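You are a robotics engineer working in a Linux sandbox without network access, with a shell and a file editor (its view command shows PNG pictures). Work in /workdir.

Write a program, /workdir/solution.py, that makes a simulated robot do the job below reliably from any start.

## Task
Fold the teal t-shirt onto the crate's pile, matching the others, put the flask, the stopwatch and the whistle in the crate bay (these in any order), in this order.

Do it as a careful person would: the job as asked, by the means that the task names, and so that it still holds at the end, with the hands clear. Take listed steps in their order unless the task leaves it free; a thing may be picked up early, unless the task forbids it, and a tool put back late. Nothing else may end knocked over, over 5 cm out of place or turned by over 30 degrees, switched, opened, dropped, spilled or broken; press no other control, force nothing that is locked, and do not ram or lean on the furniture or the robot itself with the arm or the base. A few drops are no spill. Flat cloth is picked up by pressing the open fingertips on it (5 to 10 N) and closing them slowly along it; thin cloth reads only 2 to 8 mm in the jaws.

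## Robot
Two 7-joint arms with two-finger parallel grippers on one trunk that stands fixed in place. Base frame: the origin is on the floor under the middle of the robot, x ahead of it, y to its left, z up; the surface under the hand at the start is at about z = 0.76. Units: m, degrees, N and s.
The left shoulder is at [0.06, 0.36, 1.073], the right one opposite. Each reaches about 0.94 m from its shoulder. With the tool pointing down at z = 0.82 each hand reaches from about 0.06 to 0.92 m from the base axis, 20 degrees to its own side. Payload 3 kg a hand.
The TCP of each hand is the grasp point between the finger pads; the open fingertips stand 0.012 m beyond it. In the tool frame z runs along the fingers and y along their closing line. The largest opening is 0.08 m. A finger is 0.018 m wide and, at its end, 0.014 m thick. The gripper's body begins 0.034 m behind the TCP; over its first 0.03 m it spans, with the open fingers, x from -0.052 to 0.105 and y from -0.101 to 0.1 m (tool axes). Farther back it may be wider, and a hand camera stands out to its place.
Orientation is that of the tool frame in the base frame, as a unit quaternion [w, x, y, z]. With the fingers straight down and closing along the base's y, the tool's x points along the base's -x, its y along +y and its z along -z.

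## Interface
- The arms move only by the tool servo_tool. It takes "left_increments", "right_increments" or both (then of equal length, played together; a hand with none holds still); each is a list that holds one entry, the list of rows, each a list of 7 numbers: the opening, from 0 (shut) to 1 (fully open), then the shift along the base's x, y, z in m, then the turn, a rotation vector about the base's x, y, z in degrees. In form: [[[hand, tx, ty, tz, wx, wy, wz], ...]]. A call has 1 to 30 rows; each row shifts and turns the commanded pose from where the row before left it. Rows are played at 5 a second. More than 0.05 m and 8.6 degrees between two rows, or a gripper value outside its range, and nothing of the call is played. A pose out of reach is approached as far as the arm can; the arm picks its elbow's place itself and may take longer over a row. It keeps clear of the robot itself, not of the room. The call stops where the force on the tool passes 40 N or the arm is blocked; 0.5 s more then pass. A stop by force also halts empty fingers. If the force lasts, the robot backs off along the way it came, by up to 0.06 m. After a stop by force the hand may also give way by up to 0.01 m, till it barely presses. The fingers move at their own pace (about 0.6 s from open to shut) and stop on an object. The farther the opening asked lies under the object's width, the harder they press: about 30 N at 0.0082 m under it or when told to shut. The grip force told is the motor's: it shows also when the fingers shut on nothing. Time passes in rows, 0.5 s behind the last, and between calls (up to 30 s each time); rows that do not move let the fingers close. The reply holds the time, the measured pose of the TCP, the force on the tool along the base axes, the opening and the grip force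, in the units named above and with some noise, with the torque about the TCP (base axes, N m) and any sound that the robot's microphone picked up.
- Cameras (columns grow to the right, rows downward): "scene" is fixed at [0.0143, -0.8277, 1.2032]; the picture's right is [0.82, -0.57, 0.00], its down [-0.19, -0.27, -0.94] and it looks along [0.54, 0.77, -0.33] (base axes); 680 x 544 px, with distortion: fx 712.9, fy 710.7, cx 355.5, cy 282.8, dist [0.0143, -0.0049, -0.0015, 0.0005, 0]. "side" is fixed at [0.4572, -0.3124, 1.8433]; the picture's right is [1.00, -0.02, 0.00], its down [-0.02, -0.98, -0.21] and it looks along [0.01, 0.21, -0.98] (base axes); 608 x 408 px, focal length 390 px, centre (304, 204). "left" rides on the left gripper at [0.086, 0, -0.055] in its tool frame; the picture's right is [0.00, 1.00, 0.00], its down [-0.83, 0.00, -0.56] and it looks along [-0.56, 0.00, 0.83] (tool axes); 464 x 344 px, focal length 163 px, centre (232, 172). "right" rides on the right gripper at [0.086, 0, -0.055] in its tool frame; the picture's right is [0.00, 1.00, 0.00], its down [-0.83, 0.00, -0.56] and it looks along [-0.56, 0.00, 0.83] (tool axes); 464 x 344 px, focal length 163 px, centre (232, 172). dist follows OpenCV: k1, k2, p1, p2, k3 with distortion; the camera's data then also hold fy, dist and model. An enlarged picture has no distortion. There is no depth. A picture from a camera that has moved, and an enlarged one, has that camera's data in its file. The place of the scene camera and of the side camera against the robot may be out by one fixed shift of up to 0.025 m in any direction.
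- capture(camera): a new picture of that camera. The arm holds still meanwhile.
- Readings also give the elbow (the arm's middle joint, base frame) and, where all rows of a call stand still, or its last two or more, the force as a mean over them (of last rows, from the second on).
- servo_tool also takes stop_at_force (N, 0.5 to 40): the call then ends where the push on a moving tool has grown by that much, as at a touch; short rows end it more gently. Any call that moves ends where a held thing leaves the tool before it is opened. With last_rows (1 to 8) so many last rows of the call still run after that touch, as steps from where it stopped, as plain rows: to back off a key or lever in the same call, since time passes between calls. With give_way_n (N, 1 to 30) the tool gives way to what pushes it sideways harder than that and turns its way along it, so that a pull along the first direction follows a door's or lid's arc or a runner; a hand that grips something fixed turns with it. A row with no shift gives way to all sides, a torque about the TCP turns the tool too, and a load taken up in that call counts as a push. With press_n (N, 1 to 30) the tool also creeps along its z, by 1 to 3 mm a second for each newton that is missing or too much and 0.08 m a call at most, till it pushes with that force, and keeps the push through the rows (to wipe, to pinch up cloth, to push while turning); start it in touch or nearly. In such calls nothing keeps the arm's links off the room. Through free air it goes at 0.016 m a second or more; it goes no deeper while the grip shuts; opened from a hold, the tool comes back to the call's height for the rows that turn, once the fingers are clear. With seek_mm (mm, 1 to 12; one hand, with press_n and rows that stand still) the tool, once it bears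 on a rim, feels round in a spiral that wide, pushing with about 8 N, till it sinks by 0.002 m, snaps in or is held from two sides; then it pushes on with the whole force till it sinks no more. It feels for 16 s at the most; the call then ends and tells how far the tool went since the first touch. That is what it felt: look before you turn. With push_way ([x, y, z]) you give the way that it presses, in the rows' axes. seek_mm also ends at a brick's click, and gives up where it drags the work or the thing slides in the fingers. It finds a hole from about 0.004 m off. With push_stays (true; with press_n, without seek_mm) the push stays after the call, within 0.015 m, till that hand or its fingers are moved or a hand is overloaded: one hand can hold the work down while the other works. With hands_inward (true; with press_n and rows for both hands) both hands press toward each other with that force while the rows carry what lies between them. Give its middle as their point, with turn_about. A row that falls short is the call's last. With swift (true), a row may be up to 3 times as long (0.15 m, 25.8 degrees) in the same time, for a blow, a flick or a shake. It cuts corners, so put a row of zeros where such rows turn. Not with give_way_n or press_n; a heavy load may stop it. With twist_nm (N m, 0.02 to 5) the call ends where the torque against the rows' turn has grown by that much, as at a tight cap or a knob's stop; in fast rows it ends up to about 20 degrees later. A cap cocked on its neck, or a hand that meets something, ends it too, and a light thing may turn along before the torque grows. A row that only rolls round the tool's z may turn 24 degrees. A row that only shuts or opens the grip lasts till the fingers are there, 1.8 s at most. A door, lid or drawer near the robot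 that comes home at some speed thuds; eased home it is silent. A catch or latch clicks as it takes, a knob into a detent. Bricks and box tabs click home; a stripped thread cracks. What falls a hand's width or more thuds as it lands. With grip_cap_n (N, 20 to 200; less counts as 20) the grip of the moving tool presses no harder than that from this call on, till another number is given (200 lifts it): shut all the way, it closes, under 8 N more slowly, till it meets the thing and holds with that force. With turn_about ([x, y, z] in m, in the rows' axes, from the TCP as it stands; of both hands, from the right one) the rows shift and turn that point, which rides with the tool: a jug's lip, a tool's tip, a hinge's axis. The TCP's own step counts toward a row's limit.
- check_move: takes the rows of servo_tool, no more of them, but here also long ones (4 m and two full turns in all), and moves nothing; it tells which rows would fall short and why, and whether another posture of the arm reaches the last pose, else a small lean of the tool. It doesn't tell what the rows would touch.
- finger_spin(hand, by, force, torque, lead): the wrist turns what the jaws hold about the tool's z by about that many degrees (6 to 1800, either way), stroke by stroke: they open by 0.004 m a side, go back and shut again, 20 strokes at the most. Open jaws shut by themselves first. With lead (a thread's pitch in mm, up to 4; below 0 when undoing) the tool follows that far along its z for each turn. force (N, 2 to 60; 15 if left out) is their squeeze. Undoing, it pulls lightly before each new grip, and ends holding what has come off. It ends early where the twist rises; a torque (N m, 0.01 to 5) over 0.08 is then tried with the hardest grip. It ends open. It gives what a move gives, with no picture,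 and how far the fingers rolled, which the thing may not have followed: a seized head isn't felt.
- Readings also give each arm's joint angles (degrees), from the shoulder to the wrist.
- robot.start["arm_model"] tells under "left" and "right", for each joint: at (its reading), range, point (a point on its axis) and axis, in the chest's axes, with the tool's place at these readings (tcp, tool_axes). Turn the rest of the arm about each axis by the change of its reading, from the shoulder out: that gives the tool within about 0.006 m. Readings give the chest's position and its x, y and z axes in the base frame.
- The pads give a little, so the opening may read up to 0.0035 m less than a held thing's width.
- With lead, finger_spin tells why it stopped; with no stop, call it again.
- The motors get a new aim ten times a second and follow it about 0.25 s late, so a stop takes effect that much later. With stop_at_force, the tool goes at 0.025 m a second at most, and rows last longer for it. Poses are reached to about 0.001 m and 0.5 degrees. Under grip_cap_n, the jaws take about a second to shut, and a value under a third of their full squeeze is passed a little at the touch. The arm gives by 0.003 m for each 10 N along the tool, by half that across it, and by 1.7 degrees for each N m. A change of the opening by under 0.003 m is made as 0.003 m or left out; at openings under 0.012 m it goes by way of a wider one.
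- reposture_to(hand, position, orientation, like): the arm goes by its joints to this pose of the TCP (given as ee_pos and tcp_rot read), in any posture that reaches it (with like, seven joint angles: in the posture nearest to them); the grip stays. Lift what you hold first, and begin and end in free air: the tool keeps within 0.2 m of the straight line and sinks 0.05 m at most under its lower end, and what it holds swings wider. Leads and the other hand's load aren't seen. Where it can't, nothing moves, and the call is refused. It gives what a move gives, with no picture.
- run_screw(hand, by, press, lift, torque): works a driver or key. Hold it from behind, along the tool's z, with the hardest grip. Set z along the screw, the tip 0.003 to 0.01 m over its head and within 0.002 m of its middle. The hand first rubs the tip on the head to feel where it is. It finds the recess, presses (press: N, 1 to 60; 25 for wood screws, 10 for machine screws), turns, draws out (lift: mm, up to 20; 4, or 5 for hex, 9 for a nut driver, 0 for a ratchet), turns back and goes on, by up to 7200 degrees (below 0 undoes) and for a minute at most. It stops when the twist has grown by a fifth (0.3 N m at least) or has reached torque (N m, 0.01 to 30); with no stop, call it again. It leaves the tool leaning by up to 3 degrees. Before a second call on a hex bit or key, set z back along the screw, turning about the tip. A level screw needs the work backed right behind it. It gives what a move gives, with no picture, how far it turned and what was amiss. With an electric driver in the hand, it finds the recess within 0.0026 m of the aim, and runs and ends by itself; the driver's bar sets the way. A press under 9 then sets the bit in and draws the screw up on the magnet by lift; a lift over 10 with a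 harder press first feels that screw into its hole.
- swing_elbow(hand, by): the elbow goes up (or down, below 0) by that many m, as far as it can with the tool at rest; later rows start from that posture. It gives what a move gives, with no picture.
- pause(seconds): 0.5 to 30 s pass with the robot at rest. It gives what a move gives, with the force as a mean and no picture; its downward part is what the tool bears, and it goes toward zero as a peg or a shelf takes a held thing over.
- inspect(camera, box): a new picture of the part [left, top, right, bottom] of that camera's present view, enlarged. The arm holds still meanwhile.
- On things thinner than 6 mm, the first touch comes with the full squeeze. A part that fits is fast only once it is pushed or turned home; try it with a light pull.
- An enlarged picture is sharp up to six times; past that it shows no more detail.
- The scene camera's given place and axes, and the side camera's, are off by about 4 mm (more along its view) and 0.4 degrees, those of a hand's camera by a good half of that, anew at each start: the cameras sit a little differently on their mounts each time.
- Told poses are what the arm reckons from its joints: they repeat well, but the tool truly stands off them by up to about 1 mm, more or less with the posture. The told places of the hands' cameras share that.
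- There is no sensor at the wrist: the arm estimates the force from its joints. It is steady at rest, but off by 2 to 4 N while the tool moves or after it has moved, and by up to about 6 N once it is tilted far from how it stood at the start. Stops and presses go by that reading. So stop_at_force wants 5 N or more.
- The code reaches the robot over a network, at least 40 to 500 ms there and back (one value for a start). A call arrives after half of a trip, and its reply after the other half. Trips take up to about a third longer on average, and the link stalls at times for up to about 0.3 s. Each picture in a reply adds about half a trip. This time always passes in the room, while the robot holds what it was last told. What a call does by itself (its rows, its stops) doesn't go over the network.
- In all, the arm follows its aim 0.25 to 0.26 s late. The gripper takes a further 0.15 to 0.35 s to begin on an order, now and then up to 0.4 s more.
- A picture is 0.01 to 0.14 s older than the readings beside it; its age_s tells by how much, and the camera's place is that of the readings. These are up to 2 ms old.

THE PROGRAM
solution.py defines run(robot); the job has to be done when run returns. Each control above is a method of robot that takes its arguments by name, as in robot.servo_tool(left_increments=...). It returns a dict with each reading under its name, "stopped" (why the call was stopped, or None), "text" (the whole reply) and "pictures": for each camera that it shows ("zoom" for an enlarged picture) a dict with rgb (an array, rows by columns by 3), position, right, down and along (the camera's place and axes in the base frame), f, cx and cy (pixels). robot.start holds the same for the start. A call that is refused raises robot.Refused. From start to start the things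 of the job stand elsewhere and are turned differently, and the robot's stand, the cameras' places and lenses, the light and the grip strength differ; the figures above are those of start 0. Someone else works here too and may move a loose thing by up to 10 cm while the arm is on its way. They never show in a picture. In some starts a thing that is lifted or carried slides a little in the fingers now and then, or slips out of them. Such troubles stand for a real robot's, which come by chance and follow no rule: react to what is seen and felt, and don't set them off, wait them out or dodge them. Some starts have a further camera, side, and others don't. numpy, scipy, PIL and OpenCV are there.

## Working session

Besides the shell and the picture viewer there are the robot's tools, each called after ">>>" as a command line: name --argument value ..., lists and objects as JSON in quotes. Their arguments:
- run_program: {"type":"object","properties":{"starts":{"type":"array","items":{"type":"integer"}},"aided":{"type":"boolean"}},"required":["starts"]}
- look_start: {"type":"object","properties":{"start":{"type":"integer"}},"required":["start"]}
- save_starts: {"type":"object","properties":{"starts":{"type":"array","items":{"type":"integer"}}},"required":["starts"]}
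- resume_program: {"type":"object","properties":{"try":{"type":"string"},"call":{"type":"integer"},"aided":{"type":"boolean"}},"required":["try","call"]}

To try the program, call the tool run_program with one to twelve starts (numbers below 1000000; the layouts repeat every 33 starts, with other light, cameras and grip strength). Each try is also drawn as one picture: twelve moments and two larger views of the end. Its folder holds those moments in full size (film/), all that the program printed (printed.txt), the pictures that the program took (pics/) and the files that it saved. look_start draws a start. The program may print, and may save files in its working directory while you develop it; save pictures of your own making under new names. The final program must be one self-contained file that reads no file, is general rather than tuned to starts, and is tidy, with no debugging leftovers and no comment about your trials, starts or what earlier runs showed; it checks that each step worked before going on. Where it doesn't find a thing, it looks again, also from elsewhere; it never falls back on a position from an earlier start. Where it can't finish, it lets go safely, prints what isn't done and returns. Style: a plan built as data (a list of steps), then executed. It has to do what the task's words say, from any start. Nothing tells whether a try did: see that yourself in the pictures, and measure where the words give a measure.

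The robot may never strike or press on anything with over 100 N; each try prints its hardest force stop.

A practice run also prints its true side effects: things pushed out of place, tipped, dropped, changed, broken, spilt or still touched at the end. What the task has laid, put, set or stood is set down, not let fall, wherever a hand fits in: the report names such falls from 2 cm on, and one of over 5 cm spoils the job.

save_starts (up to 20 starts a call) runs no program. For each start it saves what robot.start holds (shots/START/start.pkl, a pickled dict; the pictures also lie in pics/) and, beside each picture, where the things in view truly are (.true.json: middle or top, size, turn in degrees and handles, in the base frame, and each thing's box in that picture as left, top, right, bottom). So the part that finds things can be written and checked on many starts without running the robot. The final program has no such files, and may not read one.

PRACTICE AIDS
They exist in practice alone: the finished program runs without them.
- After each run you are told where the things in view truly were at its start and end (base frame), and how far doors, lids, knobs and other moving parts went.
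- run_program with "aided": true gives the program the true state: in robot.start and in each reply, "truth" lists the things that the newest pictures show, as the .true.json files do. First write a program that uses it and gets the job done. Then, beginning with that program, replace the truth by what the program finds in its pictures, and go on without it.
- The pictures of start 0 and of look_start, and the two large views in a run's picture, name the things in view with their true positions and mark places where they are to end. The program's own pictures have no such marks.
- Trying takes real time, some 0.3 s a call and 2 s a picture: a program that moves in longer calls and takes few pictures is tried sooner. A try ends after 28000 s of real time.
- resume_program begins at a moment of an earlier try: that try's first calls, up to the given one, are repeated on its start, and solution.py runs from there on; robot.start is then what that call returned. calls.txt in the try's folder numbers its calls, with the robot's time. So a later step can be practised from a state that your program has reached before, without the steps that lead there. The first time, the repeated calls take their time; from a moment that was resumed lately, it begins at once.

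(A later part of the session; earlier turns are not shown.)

View /workdir/tmp/a.png

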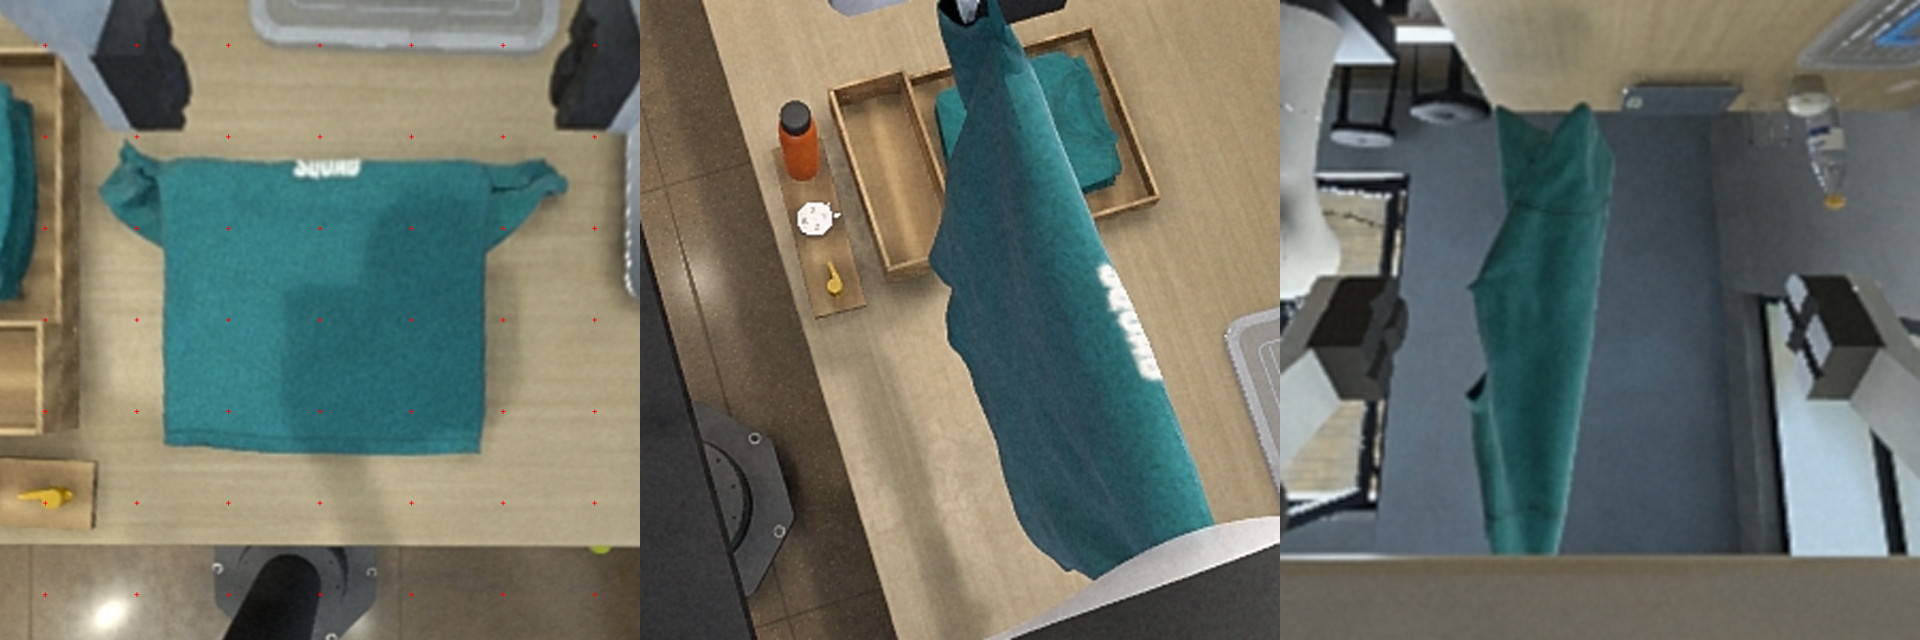

